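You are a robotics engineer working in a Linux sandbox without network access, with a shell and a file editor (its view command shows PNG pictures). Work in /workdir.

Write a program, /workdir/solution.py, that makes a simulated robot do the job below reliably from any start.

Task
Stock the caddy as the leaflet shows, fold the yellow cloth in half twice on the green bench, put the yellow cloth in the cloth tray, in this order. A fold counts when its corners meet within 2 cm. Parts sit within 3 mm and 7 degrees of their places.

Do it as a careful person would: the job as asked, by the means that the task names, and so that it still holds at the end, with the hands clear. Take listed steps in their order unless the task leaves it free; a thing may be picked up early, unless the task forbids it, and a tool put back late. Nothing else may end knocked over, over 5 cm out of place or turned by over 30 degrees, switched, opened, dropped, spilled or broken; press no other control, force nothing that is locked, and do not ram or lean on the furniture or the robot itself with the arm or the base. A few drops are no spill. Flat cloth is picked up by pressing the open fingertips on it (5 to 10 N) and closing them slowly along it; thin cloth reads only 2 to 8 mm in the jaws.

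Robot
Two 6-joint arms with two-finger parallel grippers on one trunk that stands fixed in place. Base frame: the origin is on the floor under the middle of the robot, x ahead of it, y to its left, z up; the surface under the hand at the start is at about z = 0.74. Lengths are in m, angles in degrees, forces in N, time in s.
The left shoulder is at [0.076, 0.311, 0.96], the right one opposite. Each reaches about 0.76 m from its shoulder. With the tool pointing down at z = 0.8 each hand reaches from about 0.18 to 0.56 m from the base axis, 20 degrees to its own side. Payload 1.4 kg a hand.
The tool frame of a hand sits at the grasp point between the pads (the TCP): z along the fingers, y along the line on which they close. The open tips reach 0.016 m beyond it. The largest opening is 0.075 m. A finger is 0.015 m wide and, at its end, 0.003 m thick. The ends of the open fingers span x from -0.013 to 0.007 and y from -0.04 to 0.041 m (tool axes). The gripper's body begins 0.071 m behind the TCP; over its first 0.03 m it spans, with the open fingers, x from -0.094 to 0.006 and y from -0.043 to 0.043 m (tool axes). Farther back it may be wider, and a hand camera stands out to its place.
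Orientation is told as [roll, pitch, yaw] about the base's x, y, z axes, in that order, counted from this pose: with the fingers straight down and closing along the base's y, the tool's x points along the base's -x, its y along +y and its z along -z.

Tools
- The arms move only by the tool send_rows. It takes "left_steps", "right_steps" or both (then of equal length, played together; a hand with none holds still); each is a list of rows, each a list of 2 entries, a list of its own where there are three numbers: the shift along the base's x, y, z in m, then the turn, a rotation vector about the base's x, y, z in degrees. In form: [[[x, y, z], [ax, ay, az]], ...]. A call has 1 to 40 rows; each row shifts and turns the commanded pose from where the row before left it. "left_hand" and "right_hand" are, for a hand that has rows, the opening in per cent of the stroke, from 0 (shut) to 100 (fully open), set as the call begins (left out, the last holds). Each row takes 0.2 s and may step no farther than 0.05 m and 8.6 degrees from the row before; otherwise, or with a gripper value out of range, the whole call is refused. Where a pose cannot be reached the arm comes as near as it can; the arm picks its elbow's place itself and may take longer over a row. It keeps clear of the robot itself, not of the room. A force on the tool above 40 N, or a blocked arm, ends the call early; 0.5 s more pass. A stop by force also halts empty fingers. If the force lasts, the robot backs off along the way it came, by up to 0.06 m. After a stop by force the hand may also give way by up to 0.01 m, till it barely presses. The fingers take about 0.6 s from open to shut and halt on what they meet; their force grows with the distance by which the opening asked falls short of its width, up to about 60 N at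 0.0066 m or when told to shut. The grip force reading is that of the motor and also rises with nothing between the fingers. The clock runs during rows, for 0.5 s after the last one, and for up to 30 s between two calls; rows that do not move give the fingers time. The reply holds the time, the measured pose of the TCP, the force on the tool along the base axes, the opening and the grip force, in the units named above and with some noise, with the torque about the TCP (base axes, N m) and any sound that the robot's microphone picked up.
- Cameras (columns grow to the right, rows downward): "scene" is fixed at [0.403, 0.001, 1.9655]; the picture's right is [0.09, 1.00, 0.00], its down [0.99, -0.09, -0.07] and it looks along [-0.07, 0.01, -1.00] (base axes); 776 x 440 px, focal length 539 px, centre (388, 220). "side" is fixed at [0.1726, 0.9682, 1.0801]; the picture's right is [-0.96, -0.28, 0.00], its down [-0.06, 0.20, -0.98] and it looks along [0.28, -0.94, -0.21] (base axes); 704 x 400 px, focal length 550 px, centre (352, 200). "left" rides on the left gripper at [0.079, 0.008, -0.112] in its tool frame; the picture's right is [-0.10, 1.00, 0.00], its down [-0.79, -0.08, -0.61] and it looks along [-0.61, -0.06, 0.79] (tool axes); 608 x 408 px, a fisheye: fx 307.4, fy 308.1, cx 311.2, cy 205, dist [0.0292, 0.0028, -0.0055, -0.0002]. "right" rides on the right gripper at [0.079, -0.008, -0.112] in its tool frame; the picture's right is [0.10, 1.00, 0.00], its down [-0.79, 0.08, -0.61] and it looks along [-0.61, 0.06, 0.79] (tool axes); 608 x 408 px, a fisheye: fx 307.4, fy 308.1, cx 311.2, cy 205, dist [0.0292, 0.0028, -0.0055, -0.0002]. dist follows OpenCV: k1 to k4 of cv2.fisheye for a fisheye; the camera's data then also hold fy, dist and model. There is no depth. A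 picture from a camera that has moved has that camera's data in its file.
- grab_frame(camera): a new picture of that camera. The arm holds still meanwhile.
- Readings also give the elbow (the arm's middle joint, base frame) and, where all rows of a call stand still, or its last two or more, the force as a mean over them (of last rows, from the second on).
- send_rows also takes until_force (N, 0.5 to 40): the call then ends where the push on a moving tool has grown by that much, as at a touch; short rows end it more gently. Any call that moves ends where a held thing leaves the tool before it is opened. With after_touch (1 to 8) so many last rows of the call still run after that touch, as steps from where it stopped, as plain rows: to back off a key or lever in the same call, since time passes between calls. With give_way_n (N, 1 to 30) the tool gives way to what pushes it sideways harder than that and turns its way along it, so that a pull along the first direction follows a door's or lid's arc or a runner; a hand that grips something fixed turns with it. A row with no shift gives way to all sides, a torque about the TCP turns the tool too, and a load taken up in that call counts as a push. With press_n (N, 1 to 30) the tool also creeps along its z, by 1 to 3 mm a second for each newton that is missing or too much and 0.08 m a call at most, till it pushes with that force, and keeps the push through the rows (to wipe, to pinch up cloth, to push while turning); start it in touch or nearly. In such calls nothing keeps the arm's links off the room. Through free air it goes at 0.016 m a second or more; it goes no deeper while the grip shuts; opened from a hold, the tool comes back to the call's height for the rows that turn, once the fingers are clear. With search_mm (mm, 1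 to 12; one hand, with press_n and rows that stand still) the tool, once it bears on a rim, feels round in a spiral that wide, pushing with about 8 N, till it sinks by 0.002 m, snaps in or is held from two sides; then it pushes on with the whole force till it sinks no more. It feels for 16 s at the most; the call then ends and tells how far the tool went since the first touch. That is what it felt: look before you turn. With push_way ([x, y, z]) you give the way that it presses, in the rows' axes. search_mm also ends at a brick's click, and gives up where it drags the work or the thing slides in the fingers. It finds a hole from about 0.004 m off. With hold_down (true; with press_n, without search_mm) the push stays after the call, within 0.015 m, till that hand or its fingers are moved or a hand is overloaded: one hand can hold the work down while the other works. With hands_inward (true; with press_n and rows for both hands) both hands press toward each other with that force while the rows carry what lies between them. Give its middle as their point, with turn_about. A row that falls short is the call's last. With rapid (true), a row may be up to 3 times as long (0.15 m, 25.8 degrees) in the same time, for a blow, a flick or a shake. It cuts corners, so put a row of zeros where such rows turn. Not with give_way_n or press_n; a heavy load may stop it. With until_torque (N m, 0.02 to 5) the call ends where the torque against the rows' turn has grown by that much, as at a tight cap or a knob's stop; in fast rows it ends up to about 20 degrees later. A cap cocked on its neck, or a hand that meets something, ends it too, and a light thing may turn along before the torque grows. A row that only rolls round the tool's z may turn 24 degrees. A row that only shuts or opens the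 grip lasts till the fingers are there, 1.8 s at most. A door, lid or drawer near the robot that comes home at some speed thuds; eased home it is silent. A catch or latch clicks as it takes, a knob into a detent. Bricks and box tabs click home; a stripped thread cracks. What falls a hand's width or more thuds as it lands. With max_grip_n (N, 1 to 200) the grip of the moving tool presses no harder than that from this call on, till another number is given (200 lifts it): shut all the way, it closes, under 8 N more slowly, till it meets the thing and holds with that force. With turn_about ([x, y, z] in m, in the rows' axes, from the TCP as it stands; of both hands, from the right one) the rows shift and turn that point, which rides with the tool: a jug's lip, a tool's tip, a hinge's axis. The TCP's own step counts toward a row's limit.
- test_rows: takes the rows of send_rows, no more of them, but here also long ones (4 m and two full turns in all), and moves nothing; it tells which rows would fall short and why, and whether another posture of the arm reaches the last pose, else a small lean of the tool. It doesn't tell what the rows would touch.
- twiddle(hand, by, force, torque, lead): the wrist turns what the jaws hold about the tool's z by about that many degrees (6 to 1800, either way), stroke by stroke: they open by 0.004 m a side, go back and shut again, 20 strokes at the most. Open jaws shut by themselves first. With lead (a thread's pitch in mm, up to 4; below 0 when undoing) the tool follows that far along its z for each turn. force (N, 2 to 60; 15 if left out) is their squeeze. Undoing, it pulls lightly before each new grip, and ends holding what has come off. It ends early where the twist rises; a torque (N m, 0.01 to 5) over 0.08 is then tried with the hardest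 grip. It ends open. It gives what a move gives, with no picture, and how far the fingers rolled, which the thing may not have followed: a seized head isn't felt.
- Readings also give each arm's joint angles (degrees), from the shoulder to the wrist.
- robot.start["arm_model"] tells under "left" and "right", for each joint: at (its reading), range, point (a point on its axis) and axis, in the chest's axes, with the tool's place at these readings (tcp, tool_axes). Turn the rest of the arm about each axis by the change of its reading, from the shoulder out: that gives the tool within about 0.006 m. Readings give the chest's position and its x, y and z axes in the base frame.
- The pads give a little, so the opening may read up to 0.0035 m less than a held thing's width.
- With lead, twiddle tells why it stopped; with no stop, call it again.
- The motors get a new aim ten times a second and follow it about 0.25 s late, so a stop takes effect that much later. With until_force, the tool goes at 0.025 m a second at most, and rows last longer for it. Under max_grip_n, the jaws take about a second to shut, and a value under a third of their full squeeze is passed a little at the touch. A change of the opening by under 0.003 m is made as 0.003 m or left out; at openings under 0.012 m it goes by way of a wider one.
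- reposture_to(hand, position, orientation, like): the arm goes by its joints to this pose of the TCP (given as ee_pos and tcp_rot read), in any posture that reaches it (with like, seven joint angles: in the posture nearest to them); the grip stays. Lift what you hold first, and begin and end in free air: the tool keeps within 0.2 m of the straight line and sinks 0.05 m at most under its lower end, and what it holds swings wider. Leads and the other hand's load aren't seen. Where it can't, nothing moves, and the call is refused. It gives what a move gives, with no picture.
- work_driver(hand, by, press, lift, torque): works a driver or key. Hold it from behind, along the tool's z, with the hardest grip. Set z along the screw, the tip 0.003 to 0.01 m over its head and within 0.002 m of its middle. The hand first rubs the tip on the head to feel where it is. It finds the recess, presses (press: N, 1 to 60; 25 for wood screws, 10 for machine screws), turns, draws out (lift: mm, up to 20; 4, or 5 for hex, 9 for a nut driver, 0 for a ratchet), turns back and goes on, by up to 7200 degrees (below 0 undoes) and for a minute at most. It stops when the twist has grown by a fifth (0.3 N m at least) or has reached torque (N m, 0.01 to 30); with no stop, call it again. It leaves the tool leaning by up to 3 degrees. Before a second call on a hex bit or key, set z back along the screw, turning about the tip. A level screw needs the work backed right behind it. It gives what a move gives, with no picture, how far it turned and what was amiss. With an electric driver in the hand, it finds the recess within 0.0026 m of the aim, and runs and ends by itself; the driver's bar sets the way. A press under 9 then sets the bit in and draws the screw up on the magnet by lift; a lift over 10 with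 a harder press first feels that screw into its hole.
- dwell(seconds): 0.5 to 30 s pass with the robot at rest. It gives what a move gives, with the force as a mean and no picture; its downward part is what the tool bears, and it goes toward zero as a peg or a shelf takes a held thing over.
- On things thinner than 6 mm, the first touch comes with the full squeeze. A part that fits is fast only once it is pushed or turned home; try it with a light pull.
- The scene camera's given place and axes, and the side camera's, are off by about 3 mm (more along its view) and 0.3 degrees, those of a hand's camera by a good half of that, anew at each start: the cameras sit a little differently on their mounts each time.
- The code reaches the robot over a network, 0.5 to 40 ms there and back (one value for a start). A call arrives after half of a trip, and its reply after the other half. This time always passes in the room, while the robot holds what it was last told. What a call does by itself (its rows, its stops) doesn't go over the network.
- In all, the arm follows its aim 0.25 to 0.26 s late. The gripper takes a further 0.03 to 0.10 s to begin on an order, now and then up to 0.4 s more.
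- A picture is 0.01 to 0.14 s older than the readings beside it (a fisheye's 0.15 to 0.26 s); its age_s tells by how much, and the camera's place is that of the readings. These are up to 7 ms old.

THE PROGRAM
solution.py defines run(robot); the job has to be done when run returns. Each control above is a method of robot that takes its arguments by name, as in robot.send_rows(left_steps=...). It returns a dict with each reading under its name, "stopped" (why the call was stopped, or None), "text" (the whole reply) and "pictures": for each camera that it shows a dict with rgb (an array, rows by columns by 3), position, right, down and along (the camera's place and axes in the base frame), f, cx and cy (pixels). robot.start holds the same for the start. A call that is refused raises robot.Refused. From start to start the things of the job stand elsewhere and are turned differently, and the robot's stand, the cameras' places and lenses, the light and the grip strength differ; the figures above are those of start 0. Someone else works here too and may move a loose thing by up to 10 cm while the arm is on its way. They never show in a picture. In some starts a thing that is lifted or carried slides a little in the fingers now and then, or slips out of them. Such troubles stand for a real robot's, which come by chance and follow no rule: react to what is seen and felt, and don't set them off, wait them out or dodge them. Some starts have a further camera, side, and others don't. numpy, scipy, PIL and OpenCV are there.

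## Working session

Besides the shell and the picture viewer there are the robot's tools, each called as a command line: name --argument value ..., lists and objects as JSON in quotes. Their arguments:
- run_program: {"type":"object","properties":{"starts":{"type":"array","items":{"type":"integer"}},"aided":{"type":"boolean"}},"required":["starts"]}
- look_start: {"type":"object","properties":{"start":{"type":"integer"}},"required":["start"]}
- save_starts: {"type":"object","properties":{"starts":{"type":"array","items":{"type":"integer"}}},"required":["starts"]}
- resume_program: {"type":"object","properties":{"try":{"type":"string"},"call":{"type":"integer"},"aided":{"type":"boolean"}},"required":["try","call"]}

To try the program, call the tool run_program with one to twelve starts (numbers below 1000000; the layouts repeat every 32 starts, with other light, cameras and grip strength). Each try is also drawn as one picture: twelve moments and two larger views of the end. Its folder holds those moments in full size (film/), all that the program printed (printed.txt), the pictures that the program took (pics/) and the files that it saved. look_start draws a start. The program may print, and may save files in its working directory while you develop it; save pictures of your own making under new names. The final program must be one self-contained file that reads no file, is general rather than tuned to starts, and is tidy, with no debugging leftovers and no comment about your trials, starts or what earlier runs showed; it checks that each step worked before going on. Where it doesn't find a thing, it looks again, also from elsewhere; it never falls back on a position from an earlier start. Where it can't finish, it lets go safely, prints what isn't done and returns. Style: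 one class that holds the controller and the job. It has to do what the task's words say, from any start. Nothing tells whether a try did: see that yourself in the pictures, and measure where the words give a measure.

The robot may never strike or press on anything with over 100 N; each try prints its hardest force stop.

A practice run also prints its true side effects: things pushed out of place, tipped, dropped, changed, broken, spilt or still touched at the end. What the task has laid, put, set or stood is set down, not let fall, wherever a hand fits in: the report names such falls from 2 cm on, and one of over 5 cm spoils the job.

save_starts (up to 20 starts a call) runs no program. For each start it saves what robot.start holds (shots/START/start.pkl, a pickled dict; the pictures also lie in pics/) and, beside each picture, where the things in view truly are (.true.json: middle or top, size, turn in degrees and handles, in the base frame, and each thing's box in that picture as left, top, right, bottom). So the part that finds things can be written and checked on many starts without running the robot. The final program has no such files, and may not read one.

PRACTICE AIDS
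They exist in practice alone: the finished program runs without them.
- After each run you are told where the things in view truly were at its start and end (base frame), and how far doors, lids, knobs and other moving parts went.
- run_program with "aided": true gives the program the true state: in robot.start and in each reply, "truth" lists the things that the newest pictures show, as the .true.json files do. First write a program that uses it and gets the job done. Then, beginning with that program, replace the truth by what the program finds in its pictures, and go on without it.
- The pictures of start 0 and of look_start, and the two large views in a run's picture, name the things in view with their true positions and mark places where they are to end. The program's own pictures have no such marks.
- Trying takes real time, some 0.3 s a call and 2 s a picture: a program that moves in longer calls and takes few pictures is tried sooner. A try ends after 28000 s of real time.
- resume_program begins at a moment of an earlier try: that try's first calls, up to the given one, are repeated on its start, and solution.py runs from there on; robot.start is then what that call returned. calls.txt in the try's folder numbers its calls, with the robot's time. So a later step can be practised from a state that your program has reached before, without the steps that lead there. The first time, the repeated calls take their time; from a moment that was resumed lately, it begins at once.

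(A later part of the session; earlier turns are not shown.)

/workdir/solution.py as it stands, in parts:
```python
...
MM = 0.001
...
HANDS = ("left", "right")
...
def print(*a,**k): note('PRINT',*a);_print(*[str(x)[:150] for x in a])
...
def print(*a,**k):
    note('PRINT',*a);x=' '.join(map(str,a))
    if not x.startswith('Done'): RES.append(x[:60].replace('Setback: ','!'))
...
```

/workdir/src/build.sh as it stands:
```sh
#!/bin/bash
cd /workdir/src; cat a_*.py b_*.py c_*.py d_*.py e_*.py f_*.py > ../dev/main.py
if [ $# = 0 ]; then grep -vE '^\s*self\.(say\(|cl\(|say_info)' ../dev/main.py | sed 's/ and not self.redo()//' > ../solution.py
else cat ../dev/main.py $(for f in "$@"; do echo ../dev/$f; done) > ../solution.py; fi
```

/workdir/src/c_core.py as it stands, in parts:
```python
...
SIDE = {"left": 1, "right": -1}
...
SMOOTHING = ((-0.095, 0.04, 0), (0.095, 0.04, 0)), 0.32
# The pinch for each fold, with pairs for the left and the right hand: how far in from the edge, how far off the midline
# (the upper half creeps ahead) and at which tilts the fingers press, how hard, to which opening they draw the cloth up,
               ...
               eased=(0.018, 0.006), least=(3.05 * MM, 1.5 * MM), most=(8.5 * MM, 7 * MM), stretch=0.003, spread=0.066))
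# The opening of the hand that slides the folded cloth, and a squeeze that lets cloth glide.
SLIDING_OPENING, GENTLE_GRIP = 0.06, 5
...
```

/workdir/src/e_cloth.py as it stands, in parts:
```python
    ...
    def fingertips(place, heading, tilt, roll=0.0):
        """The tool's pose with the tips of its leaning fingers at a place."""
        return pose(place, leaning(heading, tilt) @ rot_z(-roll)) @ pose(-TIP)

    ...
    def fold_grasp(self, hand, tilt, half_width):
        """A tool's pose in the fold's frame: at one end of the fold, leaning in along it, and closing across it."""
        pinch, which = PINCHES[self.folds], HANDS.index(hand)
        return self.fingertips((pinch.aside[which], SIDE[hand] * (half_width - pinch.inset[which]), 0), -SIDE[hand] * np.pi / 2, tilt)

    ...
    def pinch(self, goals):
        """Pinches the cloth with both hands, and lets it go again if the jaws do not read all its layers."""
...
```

```bash
cd /workdir/src; cp c_core.py ../dev/c_core_57.txt; cp e_cloth.py ../dev/e_cloth_57.txt
python - <<'E'
s=open('c_core.py').read()
a=s.index("# The pinch for each fold"); b=s.index("# The opening of the hand that slides")
s=s[:a]+'''# The pinch for each fold, with pairs for the left and the right hand: how far in from the edge and at which tilts the
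# fingers press, how hard, to which opening they draw the cloth up, to which height they then ease off, the least and
# the most that the jaws read with all layers smoothly between them, by how much the hands stretch the fold, and how
# far they open to undo the pinch.
PINCHES = (Bag(inset=(0.014, 0.014), tilts=(15, 22, 30, 38), push=10, opening=0.046, drawn=(0.016, 0.016),
               eased=(0.005, 0.005), least=(0.8 * MM, 0.8 * MM), most=(8.5 * MM, 8.5 * MM), stretch=0.008, spread=0.05),
           Bag(inset=(0.015, 0.024), tilts=(35,), push=12, opening=0.046, drawn=(0.024, 0.025),
               eased=(0.018, 0.006), least=(3.05 * MM, 1.5 * MM), most=(7.8 * MM, 7 * MM), stretch=0.003, spread=0.066))
'''+s[b:]
open('c_core.py','w').write(s)
s=open('e_cloth.py').read()
s=s.replace('''        pinch, which = PINCHES[self.folds], HANDS.index(hand)
        return self.fingertips((pinch.aside[which], SIDE[hand] * (half_width - pinch.inset[which]), 0), -SIDE[hand] * np.pi / 2, tilt)''','''        inset = PINCHES[self.folds].inset[HANDS.index(hand)]
        return self.fingertips((0, SIDE[hand] * (half_width - inset), 0), -SIDE[hand] * np.pi / 2, tilt)''')
open('e_cloth.py','w').write(s)
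E
./build.sh; cd ..; wc solution.py; grep -nE "say|redo|self\.cl\b|truth|open\(" solution.py; python -m pyflakes solution.py 2>&1 | head; cat dev/fake.py | head -30; cd dev; OMP_NUM_THREADS=1 timeout 120 python fake.py 29 2>&1 | tail -8; cat ../src/f_main.py
```

```text
  2032  13640 111559 solution.py
python3.13: No module named pyflakes
# dry run with a fake robot: catches slips of the pen only
import sys,geo,numpy as np
exec(open('../solution.py').read())
class Fake:
    class Refused(Exception): pass
    def __init__(s,i):
        s.start=geo.load(i);s.T={h:read_tool(s.start,h) for h in HANDS};s.g=dict.fromkeys(HANDS,.075);s.t=0
        s.m={h:inv(s.T[h])@camera_pose(s.start['pictures'][h]) for h in HANDS};s.truth=[dict(v,name=k) for k,v in geo.truth(i).items()]
    def reply(s,**k):
        r=dict(stopped=None,text='',time=s.t,truth=s.truth,**k)
        for h in HANDS:
            T=forward(h,inverse(h,s.T[h]));r[h+'_ee_pos']=T[:3,3];r[h+'_tcp_rot']=Rotation.from_matrix(T[:3,:3]@FINGERS_DOWN).as_euler('xyz',degrees=True);r[h+'_finger_gap']=s.g[h];r[h+'_ft_force']=[0,0,0];r[h+'_grip_force']=0
        return r
    def send_rows(s,**k):
        assert set(k)<={'left_steps','right_steps','left_hand','right_hand','max_grip_n','until_force','press_n','search_mm','push_way'},k
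        assert len({len(k[h+'_steps']) for h in HANDS if h+'_steps' in k})==1
        for h in HANDS:
            for d,w in k.get(h+'_steps',[]):
                assert norm(d)<=.05 and norm(w)<=8.6,(d,w)
                s.T[h]=pose(s.T[h][:3,3]+d,turn(np.array(w)*DEG)@s.T[h][:3,:3])
            if h+'_hand' in k: assert 0<=k[h+'_hand']<=100;s.g[h]=max(getattr(s,'least',.004),k[h+'_hand']*.00075)
        s.t+=.5+.2*len(k.get('left_steps') or k['right_steps']);return s.reply()
    def reposture_to(s,hand,position,orientation): s.T[hand]=pose(position,Rotation.from_euler('xyz',orientation,degrees=True).as_matrix()@FINGERS_DOWN);return s.reply()
    def dwell(s,seconds): s.t+=seconds;return s.reply()
    def grab_frame(s,camera):
        p=dict(s.start['pictures'][camera])
        if camera in HANDS:
            E=forward(camera,inverse(camera,s.T[camera]))@s.m[camera];p.update(position=E[:3,3],right=E[:3,0],down=E[:3,1],along=E[:3,2],rgb=p['rgb']*0+60)
        return s.reply(pictures={camera:p})
if __name__=='__main__':

    # ---- the whole job

    def hands_off(self):
        """Opens both hands from the cloth and lifts them. An item in the left hand stays there."""
        for hand, arm in self.arms.items():
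            if not self.children(hand):
                self.grip({hand: max(arm.gap, 0.03)}, rows=3)
            if self.frame(hand)[2, 3] < TABLE + 0.12:
                self.rise([hand])

    def attempt(self, step, *arguments):
        """Does a step. If it goes wrong, frees the hands and gives what the trouble was."""
        try:
            step(*arguments)
        except (RuntimeError, self.robot.Refused) as trouble:
            print(f"Setback: {trouble}.")
            with contextlib.suppress(RuntimeError, self.robot.Refused):
                self.hands_off()
            return trouble

    def work(self):
        for hand in HANDS:
            self.take_aim(hand)
        for title, step in (("stock the caddy", self.stock_caddy), ("fold the cloth in half twice", self.fold_cloth),
                            ("put the cloth in its tray", self.stow_cloth)):
            trouble = self.attempt(step)
            print(f"Not done: {title}; {trouble}." if trouble else f"Done: {title}.")
        self.attempt(self.park, *HANDS)


def run(robot):
    Job(robot).work()
```

run_program --starts '[3008,3009,3010,3011,3012,3013,3014,3015,3016,3017,3018,3019]'

```text
start 3008: the program ran to its end; ended at 462 s after 274 calls; force stops 0; side effects: none; picture: runs/058_start3008/film.png
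truly, at the start (base frame, m): caddy middle [0.508, 0.238, 0.757], turned 108.0 degrees; blue tissue pack middle [0.32, 0.267, 0.775], turned -176.0 degrees; red air blower middle [0.333, 0.189, 0.797], turned 102.0 degrees; dropper bottle middle [0.339, 0.366, 0.787], turned -124.0 degrees; purple inspection torch middle [0.305, 0.123, 0.775], turned 41.0 degrees; swab tube middle [0.27, 0.195, 0.779], turned -106.0 degrees; finger cot jar middle [0.382, 0.081, 0.77], turned 83.0 degrees; yellow cloth middle [0.419, -0.131, 0.742], its own corners [[0.257, 0.002, 0.741], [0.287, -0.293, 0.741], [0.579, -0.248, 0.741], [0.553, 0.018, 0.741]], 95% lying open; green bench top [0.58, -0.1, 0.74], turned 90.0 degrees; cloth tray top [0.423, -0.43, 0.744], turned 53.0 degrees; cloth tray middle [0.423, -0.43, 0.751], turned -127.0 degrees
truly, at the end (base frame, m): caddy middle [0.508, 0.238, 0.757], turned 108.0 degrees; blue tissue pack middle [0.46, 0.285, 0.786], turned 109.0 degrees; red air blower middle [0.499, 0.167, 0.808], turned 121.0 degrees; dropper bottle middle [0.48, 0.23, 0.798], turned -145.0 degrees; purple inspection torch middle [0.56, 0.186, 0.786], turned 80.0 degrees; swab tube middle [0.54, 0.249, 0.79], turned -37.0 degrees; finger cot jar middle [0.522, 0.306, 0.781], turned 172.0 degrees; yellow cloth middle [0.428, -0.437, 0.747], its own corners [[0.421, -0.334, 0.747], [0.427, -0.336, 0.749], [0.422, -0.344, 0.751], [0.414, -0.337, 0.745]], 28% lying open; green bench top [0.58, -0.1, 0.74], turned 90.0 degrees; cloth tray top [0.423, -0.43, 0.744], turned 53.0 degrees; cloth tray middle [0.423, -0.43, 0.751], turned -127.0 degrees
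Done: stock the caddy.
Done: fold the cloth in half twice.
Done: put the cloth in its tray.

start 3009: the program ran to its end; ended at 543 s after 314 calls; force stops 0; side effects: none; picture: runs/058_start3009/film.png
truly, at the start (base frame, m): caddy middle [0.55, 0.396, 0.757], turned 105.0 degrees; blue tissue pack middle [0.383, 0.228, 0.775], turned 70.0 degrees; red air blower middle [0.351, 0.383, 0.797], turned -12.0 degrees; dropper bottle middle [0.46, 0.213, 0.787], turned -88.0 degrees; purple inspection torch middle [0.347, 0.325, 0.775], turned -138.0 degrees; swab tube middle [0.38, 0.578, 0.779], turned -74.0 degrees; finger cot jar middle [0.376, 0.459, 0.77], turned -136.0 degrees; yellow cloth middle [0.481, 0.053, 0.742], its own corners [[0.337, 0.204, 0.741], [0.331, -0.092, 0.741], [0.626, -0.083, 0.741], [0.632, 0.184, 0.741]], 95% lying open; green bench top [0.63, 0.05, 0.74], turned 90.0 degrees; cloth tray top [0.546, -0.315, 0.744], turned 95.0 degrees
truly, at the end (base frame, m): caddy middle [0.55, 0.396, 0.757], turned 105.0 degrees; blue tissue pack middle [0.506, 0.446, 0.786], turned 105.0 degrees; red air blower middle [0.538, 0.326, 0.808], turned -57.0 degrees; dropper bottle middle [0.52, 0.388, 0.798], turned -65.0 degrees; purple inspection torch middle [0.599, 0.342, 0.786], turned -173.0 degrees; swab tube middle [0.582, 0.405, 0.79], turned -118.0 degrees; finger cot jar middle [0.567, 0.462, 0.781], turned -152.0 degrees; yellow cloth middle [0.526, -0.334, 0.747], its own corners [[0.468, -0.254, 0.747], [0.455, -0.257, 0.749], [0.454, -0.26, 0.75], [0.468, -0.258, 0.745]], 27% lying open; green bench top [0.63, 0.05, 0.74], turned 90.0 degrees; cloth tray top [0.546, -0.315, 0.744], turned 95.0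 degrees
Done: stock the caddy.
Setback: the fingers did not get all layers of the cloth.
Done: fold the cloth in half twice.
Done: put the cloth in its tray.

start 3010: the program ran to its end; ended at 520 s after 296 calls; force stops 0; side effects: none; picture: runs/058_start3010/film.png
truly, at the start (base frame, m): caddy middle [0.547, 0.305, 0.757], turned -89.0 degrees; blue tissue pack middle [0.617, 0.46, 0.775], turned 7.0 degrees; red air blower middle [0.368, 0.268, 0.797], turned -15.0 degrees; dropper bottle middle [0.439, 0.423, 0.787], turned 166.0 degrees; purple inspection torch middle [0.349, 0.333, 0.775], turned 126.0 degrees; swab tube middle [0.441, 0.327, 0.779], turned 150.0 degrees; finger cot jar middle [0.318, 0.428, 0.77], turned 28.0 degrees; yellow cloth middle [0.444, 0.035, 0.742], its own corners [[0.302, 0.188, 0.741], [0.291, -0.108, 0.741], [0.587, -0.103, 0.741], [0.597, 0.163, 0.741]], 94% lying open; green bench top [0.63, 0.05, 0.74], turned 90.0 degrees; cloth tray top [0.417, -0.247, 0.744], turned 113.0 degrees; cloth tray middle [0.417, -0.247, 0.751], turned -67.0 degrees
truly, at the end (base frame, m): caddy middle [0.547, 0.305, 0.757], turned -89.0 degrees; blue tissue pack middle [0.58, 0.245, 0.786], turned -89.0 degrees; red air blower middle [0.575, 0.371, 0.808], turned 16.0 degrees; dropper bottle middle [0.578, 0.306, 0.798], turned 138.0 degrees; purple inspection torch middle [0.513, 0.369, 0.786], turned 127.0 degrees; swab tube middle [0.514, 0.304, 0.79], turned 142.0 degrees; finger cot jar middle [0.515, 0.243, 0.781], turned -21.0 degrees; yellow cloth middle [0.417, -0.254, 0.747], its own corners [[0.46, -0.162, 0.747], [0.459, -0.163, 0.749], [0.454, -0.164, 0.75], [0.451, -0.16, 0.745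]], 27% lying open; green bench top [0.63, 0.05, 0.74], turned 90.0 degrees; cloth tray top [0.417, -0.247, 0.744], turned 113.0 degrees; cloth tray middle [0.417, -0.247, 0.751], turned -67.0 degrees
Done: stock the caddy.
Done: fold the cloth in half twice.
Done: put the cloth in its tray.

start 3011: the program ran to its end; ended at 484 s after 277 calls; force stops 0; side effects: none; picture: runs/058_start3011/film.png
truly, at the start (base frame, m): caddy middle [0.551, 0.327, 0.757], turned 92.0 degrees; blue tissue pack middle [0.369, 0.578, 0.775], turned -3.0 degrees; red air blower middle [0.496, 0.544, 0.797], turned -48.0 degrees; dropper bottle middle [0.377, 0.332, 0.787], turned 12.0 degrees; purple inspection torch middle [0.445, 0.308, 0.775], turned 104.0 degrees; swab tube middle [0.417, 0.39, 0.779], turned 87.0 degrees; finger cot jar middle [0.325, 0.434, 0.77], turned 38.0 degrees; yellow cloth middle [0.471, 0.031, 0.742], its own corners [[0.326, 0.181, 0.741], [0.321, -0.115, 0.741], [0.617, -0.104, 0.741], [0.622, 0.163, 0.741]], 95% lying open; green bench top [0.68, 0.05, 0.74], turned 90.0 degrees; cloth tray top [0.537, -0.242, 0.744], turned 102.0 degrees; cloth tray middle [0.537, -0.242, 0.751], turned -78.0 degrees
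truly, at the end (base frame, m): caddy middle [0.551, 0.327, 0.757], turned 92.0 degrees; blue tissue pack middle [0.519, 0.386, 0.786], turned -89.0 degrees; red air blower middle [0.522, 0.26, 0.808], turned -89.0 degrees; dropper bottle middle [0.522, 0.326, 0.798], turned 44.0 degrees; purple inspection torch middle [0.586, 0.264, 0.786], turned 86.0 degrees; swab tube middle [0.585, 0.328, 0.79], turned 99.0 degrees; finger cot jar middle [0.582, 0.388, 0.781], turned -30.0 degrees; yellow cloth middle [0.538, -0.252, 0.748], its own corners [[0.47, -0.173, 0.747], [0.475, -0.174, 0.751], [0.475, -0.181, 0.751], [0.468, -0.183, 0.745]], 26% lying open; green bench top [0.68, 0.05, 0.74], turned 90.0 degrees; cloth tray top [0.537, -0.242, 0.744], turned 102.0 degrees
Done: stock the caddy.
Done: fold the cloth in half twice.
Done: put the cloth in its tray.

start 3012: the program ran to its end; ended at 441 s after 266 calls; force stops 0; side effects: none; picture: runs/058_start3012/film.png
truly, at the start (base frame, m): caddy middle [0.514, 0.438, 0.757], turned -3.0 degrees; blue tissue pack middle [0.454, 0.251, 0.775], turned -17.0 degrees; red air blower middle [0.327, 0.332, 0.797], turned 31.0 degrees; dropper bottle middle [0.518, 0.169, 0.787], turned -161.0 degrees; purple inspection torch middle [0.428, 0.158, 0.775], turned 25.0 degrees; swab tube middle [0.255, 0.394, 0.779], turned -43.0 degrees; finger cot jar middle [0.316, 0.225, 0.77], turned -89.0 degrees; yellow cloth middle [0.423, -0.01, 0.742], its own corners [[0.243, 0.095, 0.741], [0.319, -0.191, 0.741], [0.6, -0.101, 0.741], [0.533, 0.156, 0.741]], 95% lying open; green bench top [0.58, 0.0, 0.74], turned 90.0 degrees; cloth tray top [0.521, -0.318, 0.744], turned 107.0 degrees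; cloth tray middle [0.521, -0.318, 0.751], turned -73.0 degrees
truly, at the end (base frame, m): caddy middle [0.514, 0.438, 0.757], turned -3.0 degrees; blue tissue pack middle [0.576, 0.464, 0.786], turned -3.0 degrees; red air blower middle [0.45, 0.47, 0.808], turned 38.0 degrees; dropper bottle middle [0.517, 0.468, 0.798], turned -144.0 degrees; purple inspection torch middle [0.447, 0.406, 0.786], turned 63.0 degrees; swab tube middle [0.512, 0.403, 0.79], turned -115.0 degrees; finger cot jar middle [0.572, 0.401, 0.781], turned 20.0 degrees; yellow cloth middle [0.523, -0.326, 0.748], its own corners [[0.539, -0.223, 0.747], [0.56, -0.237, 0.749], [0.552, -0.233, 0.75], [0.535, -0.224, 0.745]], 27% lying open; green bench top [0.58, 0.0, 0.74], turned 90.0 degrees; cloth tray top [0.521, -0.318, 0.744], turned 107.0 degrees; cloth tray middle [0.521, -0.318, 0.751], turned -73.0 degrees
Done: stock the caddy.
Done: fold the cloth in half twice.
Done: put the cloth in its tray.

start 3013: the program ran to its end; ended at 528 s after 293 calls; force stops 0; side effects: none; picture: runs/058_start3013/film.png
truly, at the start (base frame, m): caddy middle [0.607, 0.167, 0.757], turned 38.0 degrees; blue tissue pack middle [0.38, 0.29, 0.775], turned 171.0 degrees; red air blower middle [0.424, 0.122, 0.797], turned -13.0 degrees; dropper bottle middle [0.349, 0.055, 0.787], turned -2.0 degrees; purple inspection torch middle [0.395, 0.201, 0.775], turned 65.0 degrees; swab tube middle [0.53, 0.014, 0.779], turned -175.0 degrees; finger cot jar middle [0.417, 0.363, 0.77], turned 143.0 degrees; yellow cloth middle [0.563, -0.16, 0.742], its own corners [[0.416, -0.012, 0.741], [0.415, -0.308, 0.741], [0.71, -0.293, 0.741], [0.712, -0.026, 0.741]],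 94% lying open; green bench top [0.68, -0.15, 0.74], turned 90.0 degrees; cloth tray top [0.562, -0.51, 0.744], turned 111.0 degrees
truly, at the end (base frame, m): caddy middle [0.607, 0.167, 0.757], turned 38.0 degrees; blue tissue pack middle [0.636, 0.227, 0.786], turned -142.0 degrees; red air blower middle [0.538, 0.15, 0.808], turned -24.0 degrees; dropper bottle middle [0.589, 0.189, 0.798], turned 28.0 degrees; purple inspection torch middle [0.576, 0.1, 0.786], turned 63.0 degrees; swab tube middle [0.628, 0.14, 0.79], turned -177.0 degrees; finger cot jar middle [0.675, 0.178, 0.781], turned 92.0 degrees; yellow cloth middle [0.556, -0.522, 0.747], its own corners [[0.595, -0.425, 0.747], [0.599, -0.43, 0.748], [0.593, -0.433, 0.751], [0.585, -0.426, 0.745]], 28% lying open; green bench top [0.68, -0.15, 0.74], turned 90.0 degrees; cloth tray top [0.561, -0.51, 0.744], turned 111.0 degrees; cloth tray middle [0.561, -0.51, 0.751], turned -69.0 degrees
Done: stock the caddy.
Done: fold the cloth in half twice.
Done: put the cloth in its tray.

start 3014: the program ran to its end; ended at 480 s after 284 calls; force stops 0; side effects: none; picture: runs/058_start3014/film.png
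truly, at the start (base frame, m): caddy middle [0.555, 0.204, 0.757], turned 7.0 degrees; blue tissue pack middle [0.304, 0.04, 0.775], turned 92.0 degrees; red air blower middle [0.3, 0.366, 0.797], turned -23.0 degrees; dropper bottle middle [0.365, 0.204, 0.787], turned -160.0 degrees; purple inspection torch middle [0.38, 0.1, 0.775], turned 51.0 degrees; swab tube middle [0.456, 0.069, 0.779], turned -92.0 degrees; finger cot jar middle [0.293, 0.233, 0.77], turned 178.0 degrees; yellow cloth middle [0.501, -0.162, 0.742], its own corners [[0.375, 0.005, 0.741], [0.335, -0.288, 0.741], [0.629, -0.313, 0.741], [0.666, -0.049, 0.741]], 95% lying open; green bench top [0.63, -0.15, 0.74], turned 90.0 degrees; cloth tray top [0.411, -0.487, 0.744], turned 64.0 degrees; cloth tray middle [0.411, -0.487, 0.751], turned -116.0 degrees
truly, at the end (base frame, m): caddy middle [0.555, 0.204, 0.757], turned 7.0 degrees; blue tissue pack middle [0.611, 0.241, 0.786], turned -173.0 degrees; red air blower middle [0.486, 0.225, 0.808], turned -75.0 degrees; dropper bottle middle [0.551, 0.233, 0.798], turned -133.0 degrees; purple inspection torch middle [0.494, 0.163, 0.786], turned 39.0 degrees; swab tube middle [0.56, 0.17, 0.79], turned -55.0 degrees; finger cot jar middle [0.619, 0.178, 0.781], turned -174.0 degrees; yellow cloth middle [0.408, -0.493, 0.749], its own corners [[0.39, -0.394, 0.746], [0.403, -0.395, 0.749], [0.401, -0.398, 0.75], [0.371, -0.395, 0.746]], 28% lying open; green bench top [0.63, -0.15, 0.74], turned 90.0 degrees; cloth tray top [0.411, -0.487, 0.744], turned 64.0 degrees; cloth tray middle [0.411, -0.487, 0.751], turned -116.0 degrees
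Done: stock the caddy.
Done: fold the cloth in half twice.
Done: put the cloth in its tray.

start 3015: the program ran to its end; ended at 455 s after 270 calls; force stops 0; side effects: none; picture: runs/058_start3015/film.png
truly, at the start (base frame, m): caddy middle [0.574, 0.314, 0.757], turned 98.0 degrees; blue tissue pack middle [0.458, 0.481, 0.775], turned 38.0 degrees; red air blower middle [0.371, 0.548, 0.797], turned 51.0 degrees; dropper bottle middle [0.38, 0.383, 0.787], turned 57.0 degrees; purple inspection torch middle [0.302, 0.396, 0.775], turned -173.0 degrees; swab tube middle [0.286, 0.45, 0.779], turned 27.0 degrees; finger cot jar middle [0.385, 0.454, 0.77], turned -137.0 degrees; yellow cloth middle [0.488, 0.025, 0.742], its own corners [[0.329, 0.161, 0.741], [0.353, -0.134, 0.741], [0.646, -0.095, 0.741], [0.625, 0.171, 0.741]], 95% lying open; green bench top [0.63, 0.05, 0.74], turned 90.0 degrees; cloth tray top [0.421, -0.315, 0.744], turned 101.0 degrees; cloth tray middle [0.421, -0.315, 0.751], turned -79.0 degrees
truly, at the end (base frame, m): caddy middle [0.574, 0.314, 0.757], turned 98.0 degrees; blue tissue pack middle [0.536, 0.369, 0.786], turned 97.0 degrees; red air blower middle [0.552, 0.246, 0.808], turned 8.0 degrees; dropper bottle middle [0.545, 0.31, 0.798], turned 44.0 degrees; purple inspection torch middle [0.616, 0.255, 0.786], turned 85.0 degrees; swab tube middle [0.607, 0.319, 0.79], turned -46.0 degrees; finger cot jar middle [0.599, 0.378, 0.781], turned -169.0 degrees; yellow cloth middle [0.413, -0.317, 0.747], its own corners [[0.463, -0.225, 0.747], [0.466, -0.23, 0.749], [0.457, -0.233, 0.75], [0.454, -0.225, 0.745]], 27% lying open; green bench top [0.63, 0.05, 0.74], turned 90.0 degrees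; cloth tray top [0.421, -0.315, 0.744], turned 101.0 degrees; cloth tray middle [0.421, -0.315, 0.751], turned -79.0 degrees
Done: stock the caddy.
Done: fold the cloth in half twice.
Done: put the cloth in its tray.

start 3016: the program ran to its end; ended at 727 s after 398 calls; force stops 0; side effects: none; picture: runs/058_start3016/film.png
truly, at the start (base frame, m): caddy middle [0.455, 0.276, 0.757], turned 70.0 degrees; blue tissue pack middle [0.415, 0.441, 0.775], turned -5.0 degrees; red air blower middle [0.292, 0.154, 0.797], turned -24.0 degrees; dropper bottle middle [0.242, 0.404, 0.787], turned -74.0 degrees; purple inspection torch middle [0.251, 0.333, 0.775], turned 140.0 degrees; swab tube middle [0.225, 0.268, 0.779], turned -17.0 degrees; finger cot jar middle [0.218, 0.076, 0.77], turned -155.0 degrees; yellow cloth middle [0.395, -0.133, 0.742], its own corners [[0.248, 0.016, 0.741], [0.247, -0.28, 0.741], [0.542, -0.266, 0.741], [0.544, 0.001, 0.741]], 95% lying open; green bench top [0.58, -0.1, 0.74], turned 90.0 degrees; cloth tray top [0.405, -0.456, 0.744], turned 105.0 degrees; cloth tray middle [0.405, -0.456, 0.751], turned -75.0 degrees
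truly, at the end (base frame, m): caddy middle [0.455, 0.276, 0.757], turned 70.0 degrees; blue tissue pack middle [0.447, 0.342, 0.786], turned 70.0 degrees; red air blower middle [0.404, 0.225, 0.808], turned 5.0 degrees; dropper bottle middle [0.428, 0.287, 0.798], turned -164.0 degrees; purple inspection torch middle [0.465, 0.204, 0.786], turned 70.0 degrees; swab tube middle [0.488, 0.265, 0.79], turned 64.0 degrees; finger cot jar middle [0.509, 0.322, 0.781], turned -45.0 degrees; yellow cloth middle [0.399, -0.456, 0.748], its own corners [[0.445, -0.365, 0.747], [0.448, -0.367, 0.749], [0.444, -0.37, 0.751], [0.437, -0.364, 0.745]], 26% lying open; green bench top [0.58, -0.1, 0.74], turned 90.0 degrees; cloth tray top [0.405, -0.456, 0.744], turned 105.0 degrees; cloth tray middle [0.405, -0.456, 0.751], turned -75.0 degrees
Done: stock the caddy.
Setback: the fingers did not get all layers of the cloth.
Setback: the fingers did not get all layers of the cloth.
Setback: the fingers did not get all layers of the cloth.
Done: fold the cloth in half twice.
Done: put the cloth in its tray.

start 3017: the program ran to its end; ended at 584 s after 364 calls; force stops 1, the hardest at 40 N; side effects: none; picture: runs/058_start3017/film.png
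truly, at the start (base frame, m): caddy middle [0.565, 0.282, 0.757], turned -87.0 degrees; blue tissue pack middle [0.32, 0.377, 0.775], turned -27.0 degrees; red air blower middle [0.34, 0.242, 0.797], turned 51.0 degrees; dropper bottle middle [0.329, 0.46, 0.787], turned 68.0 degrees; purple inspection torch middle [0.445, 0.277, 0.775], turned -65.0 degrees; swab tube middle [0.269, 0.218, 0.779], turned 100.0 degrees; finger cot jar middle [0.487, 0.53, 0.77], turned -93.0 degrees; yellow cloth middle [0.46, 0.0, 0.742], its own corners [[0.313, 0.149, 0.741], [0.312, -0.147, 0.741], [0.607, -0.132, 0.741], [0.609, 0.134, 0.741]], 96% lying open; green bench top [0.63, 0.0, 0.74], turned 90.0 degrees; cloth tray top [0.376, -0.277, 0.744], turned 82.0 degrees; cloth tray middle [0.376, -0.277, 0.751], turned -98.0 degrees
truly, at the end (base frame, m): caddy middle [0.565, 0.282, 0.757], turned -87.0 degrees; blue tissue pack middle [0.599, 0.223, 0.786], turned -87.0 degrees; red air blower middle [0.591, 0.349, 0.808], turned 86.0 degrees; dropper bottle middle [0.596, 0.283, 0.798], turned 30.0 degrees; purple inspection torch middle [0.528, 0.346, 0.786], turned -52.0 degrees; swab tube middle [0.53, 0.279, 0.79], turned 173.0 degrees; finger cot jar middle [0.535, 0.22, 0.781], turned -147.0 degrees; yellow cloth middle [0.367, -0.277, 0.747], its own corners [[0.44, -0.204, 0.747], [0.443, -0.209, 0.75], [0.433, -0.209, 0.751], [0.43, -0.2, 0.745]], 27% lying open; green bench top [0.63, 0.0, 0.74], turned 90.0 degrees; cloth tray top [0.376, -0.277, 0.744], turned 82.0 degrees; cloth tray middle [0.376, -0.277, 0.751], turned -98.0 degrees
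Setback: stopped in row 1 (left hand): the force on the tool passed its limit at 40 N (the readings are from after the stop); the commanded pose is now the measured one.
Setback: the air blower does not enter its socket.
Done: stock the caddy.
Done: fold the cloth in half twice.
Done: put the cloth in its tray.

start 3018: the program ran to its end; ended at 801 s after 557 calls; force stops 0; side effects: none; picture: runs/058_start3018/film.png
truly, at the start (base frame, m): caddy middle [0.67, 0.238, 0.757], turned 75.0 degrees; blue tissue pack middle [0.498, 0.405, 0.775], turned -140.0 degrees; red air blower middle [0.507, 0.227, 0.797], turned 137.0 degrees; dropper bottle middle [0.409, 0.38, 0.787], turned 135.0 degrees; purple inspection torch middle [0.526, 0.155, 0.775], turned -29.0 degrees; swab tube middle [0.462, 0.164, 0.779], turned -123.0 degrees; finger cot jar middle [0.405, 0.234, 0.77], turned 8.0 degrees; yellow cloth middle [0.601, -0.083, 0.742], its own corners [[0.459, 0.07, 0.741], [0.449, -0.226, 0.741], [0.744, -0.221, 0.741], [0.754, 0.046, 0.741]], 94% lying open; green bench top [0.73, -0.05, 0.74], turned 90.0 degrees; cloth tray top [0.573, -0.418, 0.744], turned 97.0 degrees
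truly, at the end (base frame, m): caddy middle [0.67, 0.238, 0.757], turned 75.0 degrees; blue tissue pack middle [0.657, 0.304, 0.786], turned -105.0 degrees; red air blower middle [0.623, 0.182, 0.808], turned 161.0 degrees; dropper bottle middle [0.642, 0.245, 0.798], turned 99.0 degrees; purple inspection torch middle [0.411, 0.421, 0.775], turned 12.0 degrees; swab tube middle [0.702, 0.23, 0.79], turned -128.0 degrees; finger cot jar middle [0.717, 0.288, 0.781], turned 13.0 degrees; yellow cloth middle [0.569, -0.421, 0.747], its own corners [[0.589, -0.318, 0.746], [0.602, -0.325, 0.749], [0.594, -0.331, 0.75], [0.574, -0.321, 0.745]], 29% lying open; green bench top [0.73, -0.05, 0.74], turned 90.0 degrees; cloth tray top [0.573, -0.419, 0.744], turned 97.0 degrees; cloth tray middle [0.573, -0.419, 0.751], turned -83.0 degrees
Setback: stopped in row 4 (left hand): the held thing left the tool; the commanded pose is now the measured one.
Setback: there is no way to take hold of the inspection torch.
Setback: there is no way to take hold of the inspection torch.
Setback: there is no way to take hold of the inspection torch.
Setback: there is no way to take hold of the inspection torch.
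Setback: it lacks the inspection torch.
Not done: stock the caddy; it lacks the inspection torch.
Done: fold the cloth in half twice.
Done: put the cloth in its tray.

start 3019: the program ran to its end; ended at 573 s after 326 calls; force stops 0; side effects: none; picture: runs/058_start3019/film.png
truly, at the start (base frame, m): caddy middle [0.518, 0.249, 0.757], turned 16.0 degrees; blue tissue pack middle [0.299, 0.14, 0.775], turned 164.0 degrees; red air blower middle [0.365, 0.498, 0.797], turned -30.0 degrees; dropper bottle middle [0.332, 0.357, 0.787], turned -63.0 degrees; purple inspection torch middle [0.276, 0.27, 0.775], turned -53.0 degrees; swab tube middle [0.241, 0.374, 0.779], turned 165.0 degrees; finger cot jar middle [0.23, 0.152, 0.77], turned -124.0 degrees; yellow cloth middle [0.367, -0.073, 0.742], its own corners [[0.244, 0.096, 0.741], [0.198, -0.196, 0.741], [0.492, -0.227, 0.741], [0.535, 0.036, 0.741]], 95% lying open; green bench top [0.58, -0.05, 0.74], turned 90.0 degrees; cloth tray top [0.447, -0.349, 0.744], turned 97.0 degrees; cloth tray middle [0.447, -0.349, 0.751], turned -83.0 degrees
truly, at the end (base frame, m): caddy middle [0.518, 0.249, 0.757], turned 16.0 degrees; blue tissue pack middle [0.567, 0.295, 0.786], turned -163.0 degrees; red air blower middle [0.446, 0.26, 0.808], turned -65.0 degrees; dropper bottle middle [0.51, 0.278, 0.798], turned -77.0 degrees; purple inspection torch middle [0.465, 0.199, 0.786], turned -36.0 degrees; swab tube middle [0.528, 0.216, 0.79], turned 91.0 degrees; finger cot jar middle [0.586, 0.233, 0.781], turned -78.0 degrees; yellow cloth middle [0.447, -0.361, 0.748], its own corners [[0.496, -0.271, 0.747], [0.492, -0.275, 0.749], [0.493, -0.28, 0.751], [0.491,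 -0.268, 0.745]], 26% lying open; green bench top [0.58, -0.05, 0.74], turned 90.0 degrees; cloth tray top [0.447, -0.349, 0.744], turned 97.0 degrees; cloth tray middle [0.447, -0.349, 0.751], turned -83.0 degrees
Done: stock the caddy.
Setback: the fingers did not get all layers of the cloth.
Done: fold the cloth in half twice.
Done: put the cloth in its tray.
```

```bash
cd /workdir; cp solution.py dev/sol_058.py; python - <<'E'
import numpy as np
C={3008:[[0.421, -0.334, 0.747], [0.427, -0.336, 0.749], [0.422, -0.344, 0.751], [0.414, -0.337, 0.745]],
3009:[[0.468, -0.254, 0.747], [0.455, -0.257, 0.749], [0.454, -0.26, 0.75], [0.468, -0.258, 0.745]],
3010:[[0.46, -0.162, 0.747], [0.459, -0.163, 0.749], [0.454, -0.164, 0.75], [0.451, -0.16, 0.745]],
3011:[[0.47, -0.173, 0.747], [0.475, -0.174, 0.751], [0.475, -0.181, 0.751], [0.468, -0.183, 0.745]],
3012:[[0.539, -0.223, 0.747], [0.56, -0.237, 0.749], [0.552, -0.233, 0.75], [0.535, -0.224, 0.745]],
3013:[[0.595, -0.425, 0.747], [0.599, -0.43, 0.748], [0.593, -0.433, 0.751], [0.585, -0.426, 0.745]],
3014:[[0.39, -0.394, 0.746], [0.403, -0.395, 0.749], [0.401, -0.398, 0.75], [0.371, -0.395, 0.746]],
3015:[[0.463, -0.225, 0.747], [0.466, -0.23, 0.749], [0.457, -0.233, 0.75], [0.454, -0.225, 0.745]],
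3016:[[0.445, -0.365, 0.747], [0.448, -0.367, 0.749], [0.444, -0.37, 0.751], [0.437, -0.364, 0.745]],
3017:[[0.44, -0.204, 0.747], [0.443, -0.209, 0.75], [0.433, -0.209, 0.751], [0.43, -0.2, 0.745]],
3018:[[0.589, -0.318, 0.746], [0.602, -0.325, 0.749], [0.594, -0.331, 0.75], [0.574, -0.321, 0.745]],
3019:[[0.496, -0.271, 0.747], [0.492, -0.275, 0.749], [0.493, -0.28, 0.751], [0.491, -0.268, 0.745]]}
for k,c in C.items():
    c=np.array(c)*1000;D=np.linalg.norm(c[:,None]-c,axis=2);print(k,round(D.max()),[round(D[i,j]) for i,j in((0,1),(2,3),(0,3),(1,2),(0,2),(1,3))])
E
ls runs/058_start3018 runs/058_start3018/pics | head -30; cat src/d_caddy.py | wc -l
```

```text
3008 14 [7, 12, 8, 10, 11, 14]
3009 16 [13, 15, 4, 3, 16, 14]
3010 9 [2, 7, 9, 5, 7, 9]
3011 13 [6, 9, 10, 7, 10, 13]
3012 28 [25, 20, 5, 9, 17, 28]
3013 15 [6, 12, 10, 7, 9, 15]
3014 32 [13, 30, 19, 4, 12, 32]
3015 14 [6, 10, 9, 10, 10, 14]
3016 12 [4, 11, 8, 5, 6, 12]
3017 17 [7, 11, 11, 10, 9, 17]
3018 29 [15, 23, 15, 10, 14, 29]
3019 14 [6, 14, 6, 5, 10, 8]
runs/058_start3018:
calls.txt
film
film.png
pics
printed.txt
solution.py

runs/058_start3018/pics:
000_left.json
000_left.png
000_right.json
000_right.png
000_scene.json
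000_scene.png
000_side.json
000_side.png
005_scene.json
005_scene.png
008_scene.json
008_scene.png
010_left.json
010_left.png
013_left.json
013_left.png
015_left.json
015_left.png
018_left.json
018_left.png
020_left.json
374
```

```bash
cd /workdir; sed -n 420,520p src/e_cloth.py; cat src/d_caddy.py | sed -n 1,200p
```

```text
                    total = strain + 0.3 * self.course_strain("right", tools, obstacles, SLIDING_OPENING, 2) + (tilt / 40) ** 2
                    if total < best.strain:
                        best = Bag(strain=total, tools={"right": tools}, opening=SLIDING_OPENING, end=end)
        return best

    def line_up(self):
        """Slides the folded cloth to where it can be towed into the tray, and gives the plan for that."""
        for attempt in range(4):
            self.survey_cloth()
            self.cl("LAUNCH" if attempt else "FOLD2")
            middle, obstacles = self.tow_hold() @ pose((TOW.arm, 0, 0)), self.obstacles()
            plan = self.plan_towing(middle, obstacles)
            self.say("HERE %.1f" % plan.strain, middle[:2, 3] * 1000, round(bearing(middle[:, 0]) / DEG))
            if plan.strain < 6 + 2 * attempt or attempt == 3:
                break
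            slide = self.plan_launch(middle, self.bench_cost(), obstacles)
            if slide.strain >= plan.strain - 1:
                break
            self.say("SLIDE %.1f" % slide.strain, slide.end[:2, 3] * 1000, round(bearing(slide.end[:, 0]) / DEG))
            self.slide_cloth(slide)
            self.cloth_yaw += bearing(slide.end[:, 0]) - bearing(middle[:, 0])
        if plan.strain == np.inf:
            raise RuntimeError("there is no way to the tray")
        self.say("PLAN3 %.1f" % plan.strain, self.say_info)
        return plan

    def scoop(self, grasp):
        """Grips the first fold: one finger stays on top of the cloth while the other slides in against the fold."""
        for depth in TOW.depth + np.array([0, 0.007, 0.014]):
            openings = np.linspace(depth + 0.016, 0.012, 5)
            self.grip({"right": openings[0]})
            self.close_in(lambda: {"right": self.tow_hold() @ self.scooping(openings[0], depth) @ grasp})
            tools = [self.tow_hold() @ self.scooping(opening, depth) @ grasp for opening in openings]
            self.press({"right": tools[0]}, {"right": -4 * UP})
            self.cl("touch", "right")
            push = {"right": 4 * (0.5 * self.tow_hold()[:3, 0] - UP)}
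            for tool, opening in zip(tools[1:], openings[1:]):
                self.carry({"right": [tool]}, push=push, pushing=True, fumbling=True, max_grip_n=15, right_hand=100 * opening / STROKE)
            self.grip({"right": 0}, force=15, rows=4, fumbling=True)
            self.grip({"right": 0}, fumbling=True)
            self.say("PINCH %.1f" % (self.arms["right"].gap * 1000))
            self.cl("pinched", "right")
            if self.arms["right"].gap > 1.2 * MM:
                return
            self.grip({"right": 0.03})
            self.rise(["right"], 0.04)
        raise RuntimeError("the fingers do not get hold of the folded cloth")

    def tow(self):
        """Tows the folded cloth straight over the tray's rim, which keeps its layers together."""
        plan, tray = self.line_up(), self.frame("tray")
        self.scoop(plan.grasp)
        if "tray" not in self.look("scene") and self.find("tray", 0.14) and norm((self.frame("tray") - tray)[:2, 3]) > 0.015:
            raise RuntimeError("the tray has been moved")
        self.carry({"right": plan.tools}, pace=0.012)
        self.grip({"right": 0.03}, rows=3)
        self.cl("open")
        self.move({"right": self.frame("right") @ WITHDRAWN}, pace=0.015)
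        self.rise(["right"], 0.05)
        self.ground, self.cloth_yaw = TABLE + 4 * MM, plan.yaw

    def stow_cloth(self):
        if self.folds < 2:
            raise RuntimeError("it is not folded")
        if "tray" not in self.things:
            self.search_for("tray")
        for _ in range(3):
            self.attempt(self.tow)
            inside = abs(apply(inv(self.frame("tray")), self.survey_cloth())[:, :2]) - TRAY.half
            self.cl("TRAY")
            self.say("INSIDE", inside.max() * 1000)
            if inside.mean(0).max() < 0:
                break
        if inside.max() > 0.015:
            raise RuntimeError("it is not wholly inside")

    # ---- finding the things

    def look_from_above(self):
        """Parks the arms and brings all that the scene camera shows up to date."""
        self.park(*HANDS)
        seen = self.look("scene")
        for name in KINDS:
            if name in self.things and name not in seen and self.things[name].parent is None:
                self.find(name, within=0.14) or self.find(name)
            elif name not in self.things:
                self.find(name)
            if name == "tray" and self.leaflet is None:
                self.leaflet = find_leaflet(self.view, self.bodies())
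                mask_out(self.view, [] if self.leaflet is None else [self.leaflet])
        self.overview = self.view

    def search_for(self, name):
        """Finds a thing that is not where it was: from above, then with a hand from several sides."""
        hand = "right" if name == "tray" else "left"
        last = self.frame(name)[:3, 3] if name in self.things else None
        may_lie = name in ITEMS and (last is not None or self.setbacks[name] > 0)
        if name in ITEMS:
            self.things.pop(name, None)
        if not self.children(hand):
            self.look_from_above()
            if name in self.view.seen:
                return
            if may_lie and self.find(name, lying=True):
                if name in self.peer(hand, self.frame(name)[:3, 3]):
                    return
                del self.things[name]
        places = [] if last is None else [(last, 0.0), (last, 0.35), (last, -0.35)]
        places += [(SHOULDER[hand] + reach * heading_vector(angle * DEG), 0.0)
                   for reach in (0.3, 0.5) for angle in (30, 0, -20 if hand == "right" else -30)]
        for place, side in places:
            if name in self.peer(hand, place, side) or self.find(name) or may_lie and self.find(name, lying=True):
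                return
        raise RuntimeError(f"the {name} is nowhere to be seen")

    def confirm(self, hand, name):
        """Looks with a hand. True if the thing is where it was thought, False if it had to be found anew."""
        lying = not self.upright(name)
        if name in self.look(hand):
            quality = self.view.seen[name].quality
            return name not in ITEMS or quality > 0.7 or not self.find(name, 0.015, lying, better_than=quality + 0.1)
        if not self.find(name, 0.14, lying):
            self.search_for(name)
        return False

    def upright(self, name):
        return self.frame(name)[2, 2] > 0.9

    # ---- choosing how to hold an item

    def socket(self, name):
        return self.frame("caddy") @ pose(np.r_[ITEMS[name].socket, FLOOR] * MM)

    @staticmethod
    def width(name, grasp):
        """An item's width between the fingers, which grasp it at this pose in its own frame."""
        kind = ITEMS[name]
        return 2 * (kind.half.max() if kind.round else abs(grasp[:2, 1]) @ kind.half)

    def best_placing(self, name, seat, grasp, obstacles):
        """The least strain with which a grasp sets an item on a seat, and the item's turn about its axis for that."""
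        spins = [pose(rotation=rot_z(angle * DEG)) for angle in range(0, 360, 10 if ITEMS[name].round else 180)]
        strains = [strain_of("left", seat @ spin @ grasp, self.width(name, grasp) + 8 * MM, obstacles) for spin in spins]
        return min(strains), spins[np.argmin(strains)]

    @staticmethod
    def grasps(name, upright):
        """Groups of grasps in an item's frame, which hold it alike but for its symmetry, each with its strain."""
        kind = ITEMS[name]
        for hold, (tilt, back) in itertools.product(kind.holds, UPRIGHT_GRASPS if upright else LYING_GRASPS):
            for headings in [np.arange(0, 360, 10)] if kind.round else [(0, 180), (90, 270)]:
                group = [pose((hold * UP - back * np.sign(tilt) * heading_vector(heading * DEG)) * MM,
                              leaning(heading * DEG, tilt * DEG)) for heading in headings]
                if hand_distance(apply(inv(group[0]), kind.points), STROKE).min() > 2 * MM:
                    yield group, (((tilt - 12) / 35) ** 2 if upright else (back / 8) ** 2) + abs(hold - kind.holds[0]) / 8

    def distrust(self, tool):
        """The strain of a grasp that is like one that has failed."""
        return sum(8 * np.exp(-norm(difference(tool, bad) / ([0.03] * 3 + [30 * DEG] * 3)) ** 2) for bad in self.bad_grasps)

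    def plan(self, name, start, seat):
        """The least strain with which an item goes from start to seat in one grasp, and that grasp."""
        obstacles = self.obstacles(name)
        best = Bag(strain=np.inf, grasp=None, seat=seat)
        for group, strain in self.grasps(name, min(start[2, 2], seat[2, 2]) > 0.9):
            if strain < best.strain:
                strain += self.best_placing(name, seat, group[0], obstacles)[0]
            if strain < best.strain:
                opening = self.width(name, group[0]) + 16 * MM
                strains = [strain + strain_of("left", start @ grasp, opening, obstacles) + self.distrust(start @ grasp) for grasp in group]
                if min(strains) < best.strain:
                    best.strain, best.grasp = min(strains), group[np.argmin(strains)]
        return best

    def free_spots(self, name):
        """A few places on the bench, apart from each other, where the left hand has room to set an item down."""
        places = lattice(np.arange(0.2, 0.7, 0.02), np.arange(-0.2, 0.7, 0.02))
        room = np.minimum(room_map(self.overview, "bench")(places) + 0.025, 0.1)
        room = np.minimum(room, cKDTree(self.obstacles(name)[:, :2]).query(places)[0])
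        reach = norm(places - SHOULDER["left"][:2], axis=1)
        merit = np.where((room > 0.055) & (places[:, 0] > 0.25) & (reach < 0.5), room - 0.3 * abs(reach - 0.36), -1)
        spots = []
        while len(spots) < 3 and merit.max() > -1:
            spots.append(np.r_[places[merit.argmax()], 0])
            merit[norm(places - spots[-1][:2], axis=1) < 0.1] = -1
        return spots

    def stopovers(self, name, lying=False):
        """Poses on the bench, each with the strain that it takes to get the item from there into its socket."""
        options = []
        for spot in self.free_spots(name):
            standing = [shifted(frame, spot) for frame in resting(ITEMS[name], False)[::4]]
            standing = [(seat, self.plan(name, seat, self.socket(name)).strain) for seat in standing]
            if lying:
                seat, strain = min(standing, key=lambda option: option[1])
                laid = [shifted(frame, spot) for frame in resting(ITEMS[name], True)[::3]]
                standing = [(frame, strain + self.plan(name, frame, seat).strain) for frame in laid]
            options += [option for option in standing if option[1] < np.inf]
        return options

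    def route(self, name):
        """The next move of an item: into its socket if that is easy, else to a stopover on the bench."""
        start = self.frame(name)
        direct = self.plan(name, start, self.socket(name))
        moves = [(direct.strain, Bag(grasp=direct.grasp, seat=None))] if self.upright(name) else []
        for lying in (False,) if self.upright(name) else (False, True):
            if min((strain for strain, _ in moves), default=np.inf) > (8 if self.upright(name) else 30):
                for seat, onward in self.stopovers(name, lying):
                    move = self.plan(name, start, seat)
                    moves.append((move.strain + onward + 4, move))
        strain, move = min(moves, key=lambda option: option[0], default=(np.inf, None))
        if strain == np.inf:
            if name not in self.peer("left", start[:3, 3]):
                self.search_for(name)
            raise RuntimeError(f"there is no way to take hold of the {name}")
        return move

    # ---- stocking the caddy

    def pick(self, name, grasp):
        """Takes an item off the bench. False if it has moved meanwhile, so that the grasp must be chosen anew."""
        def goal(height):
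            return shifted(self.frame(name) @ grasp, height * UP)

        width, planned = self.width(name, grasp), goal(0)
        self.grip({"left": width + 16 * MM})
        self.bad_grasps.append(planned)
        self.travel({"left": goal(0.075)})
        for height in (0.04, 0.0):
            if not self.confirm("left", name) or norm(goal(0)[:3, 3] - planned[:3, 3]) > 0.012:
                self.bad_grasps.pop()
                return False
            self.move({"left": goal(height)}, pace=0.015)
        for _ in range(3):
            if name not in self.look("left"):
                raise RuntimeError(f"the {name} is not between the fingers")
            if norm(goal(0)[:3, 3] - self.frame("left")[:3, 3]) < 3.5 * MM:
                break
            self.move({"left": goal(0)})
        self.grip({"left": 0}, force=ITEMS[name].squeeze, rows=5)
        if not 0.7 * width - 2 * MM < self.arms["left"].gap < width + 5 * MM:
            raise RuntimeError(f"the fingers did not close on the {name}")
        self.bad_grasps.pop()
        self.attach(name)
        self.look("left")
        self.move({"left": shifted(self.frame("left"), 0.03 * UP)}, pace=0.015)
        self.check_hold(name)
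        return True

    def attach(self, name):
        """From now on the item rides with the left hand, whose pads have centred and squared it."""
        def local(errors):
            return inv(self.frame("left", errors)) @ self.frame(name, errors)

        kind, gap, closing, change = ITEMS[name], self.arms["left"].gap, self.held(name)[:3, 1], np.eye(len(self.errors))
        squash = pose(rotation=np.eye(3) - max(1 - (gap + MM) / self.width(name, self.held(name)), 0) * np.outer(closing, closing))
        change[self.slot[name]] = self.sensitivity(local, name, "left")
        self.things[name] = Bag(parent="left", local=local(self.errors), squash=squash, gap=gap, quality=0, touched=False, tries=0)
        self.errors[self.slot[name]], self.doubt = 0, change @ self.doubt @ change.T
        shoves = np.array([np.r_[3 * MM * closing, 0, 0, 0], np.r_[0, 0, 0, 3 * DEG * np.cross(closing, UP)],
                           np.r_[0, 0, 0, 4 * DEG * UP * (not kind.round)]])
        self.loosen(name, shoves.T @ shoves + self.sliding_doubt(name, 0.5 * MM, DEG))
        for point in [0 * UP, kind.height * UP] + [0.03 * np.cross(np.round(closing), UP)] * (not kind.round):
            self.learn(lambda errors: apply(local(errors), point)[1], 0.4 * MM, name)

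    def check_hold(self, name):
        """Looks with the left hand, makes sure that it still holds the item, and gives the names of the things seen."""
        seen = self.look("left")
        if self.arms["left"].gap < self.things[name].gap - (6 if name in seen else 2.5) * MM:
            raise RuntimeError(f"the {name} has slipped")
        return seen

    def let_go(self, name, parent, seat):
        """Opens the fingers from an item that rests on a seat, and draws them up."""
        self.grip({"left": self.width(name, self.held(name)) + 8 * MM}, rows=3)
```

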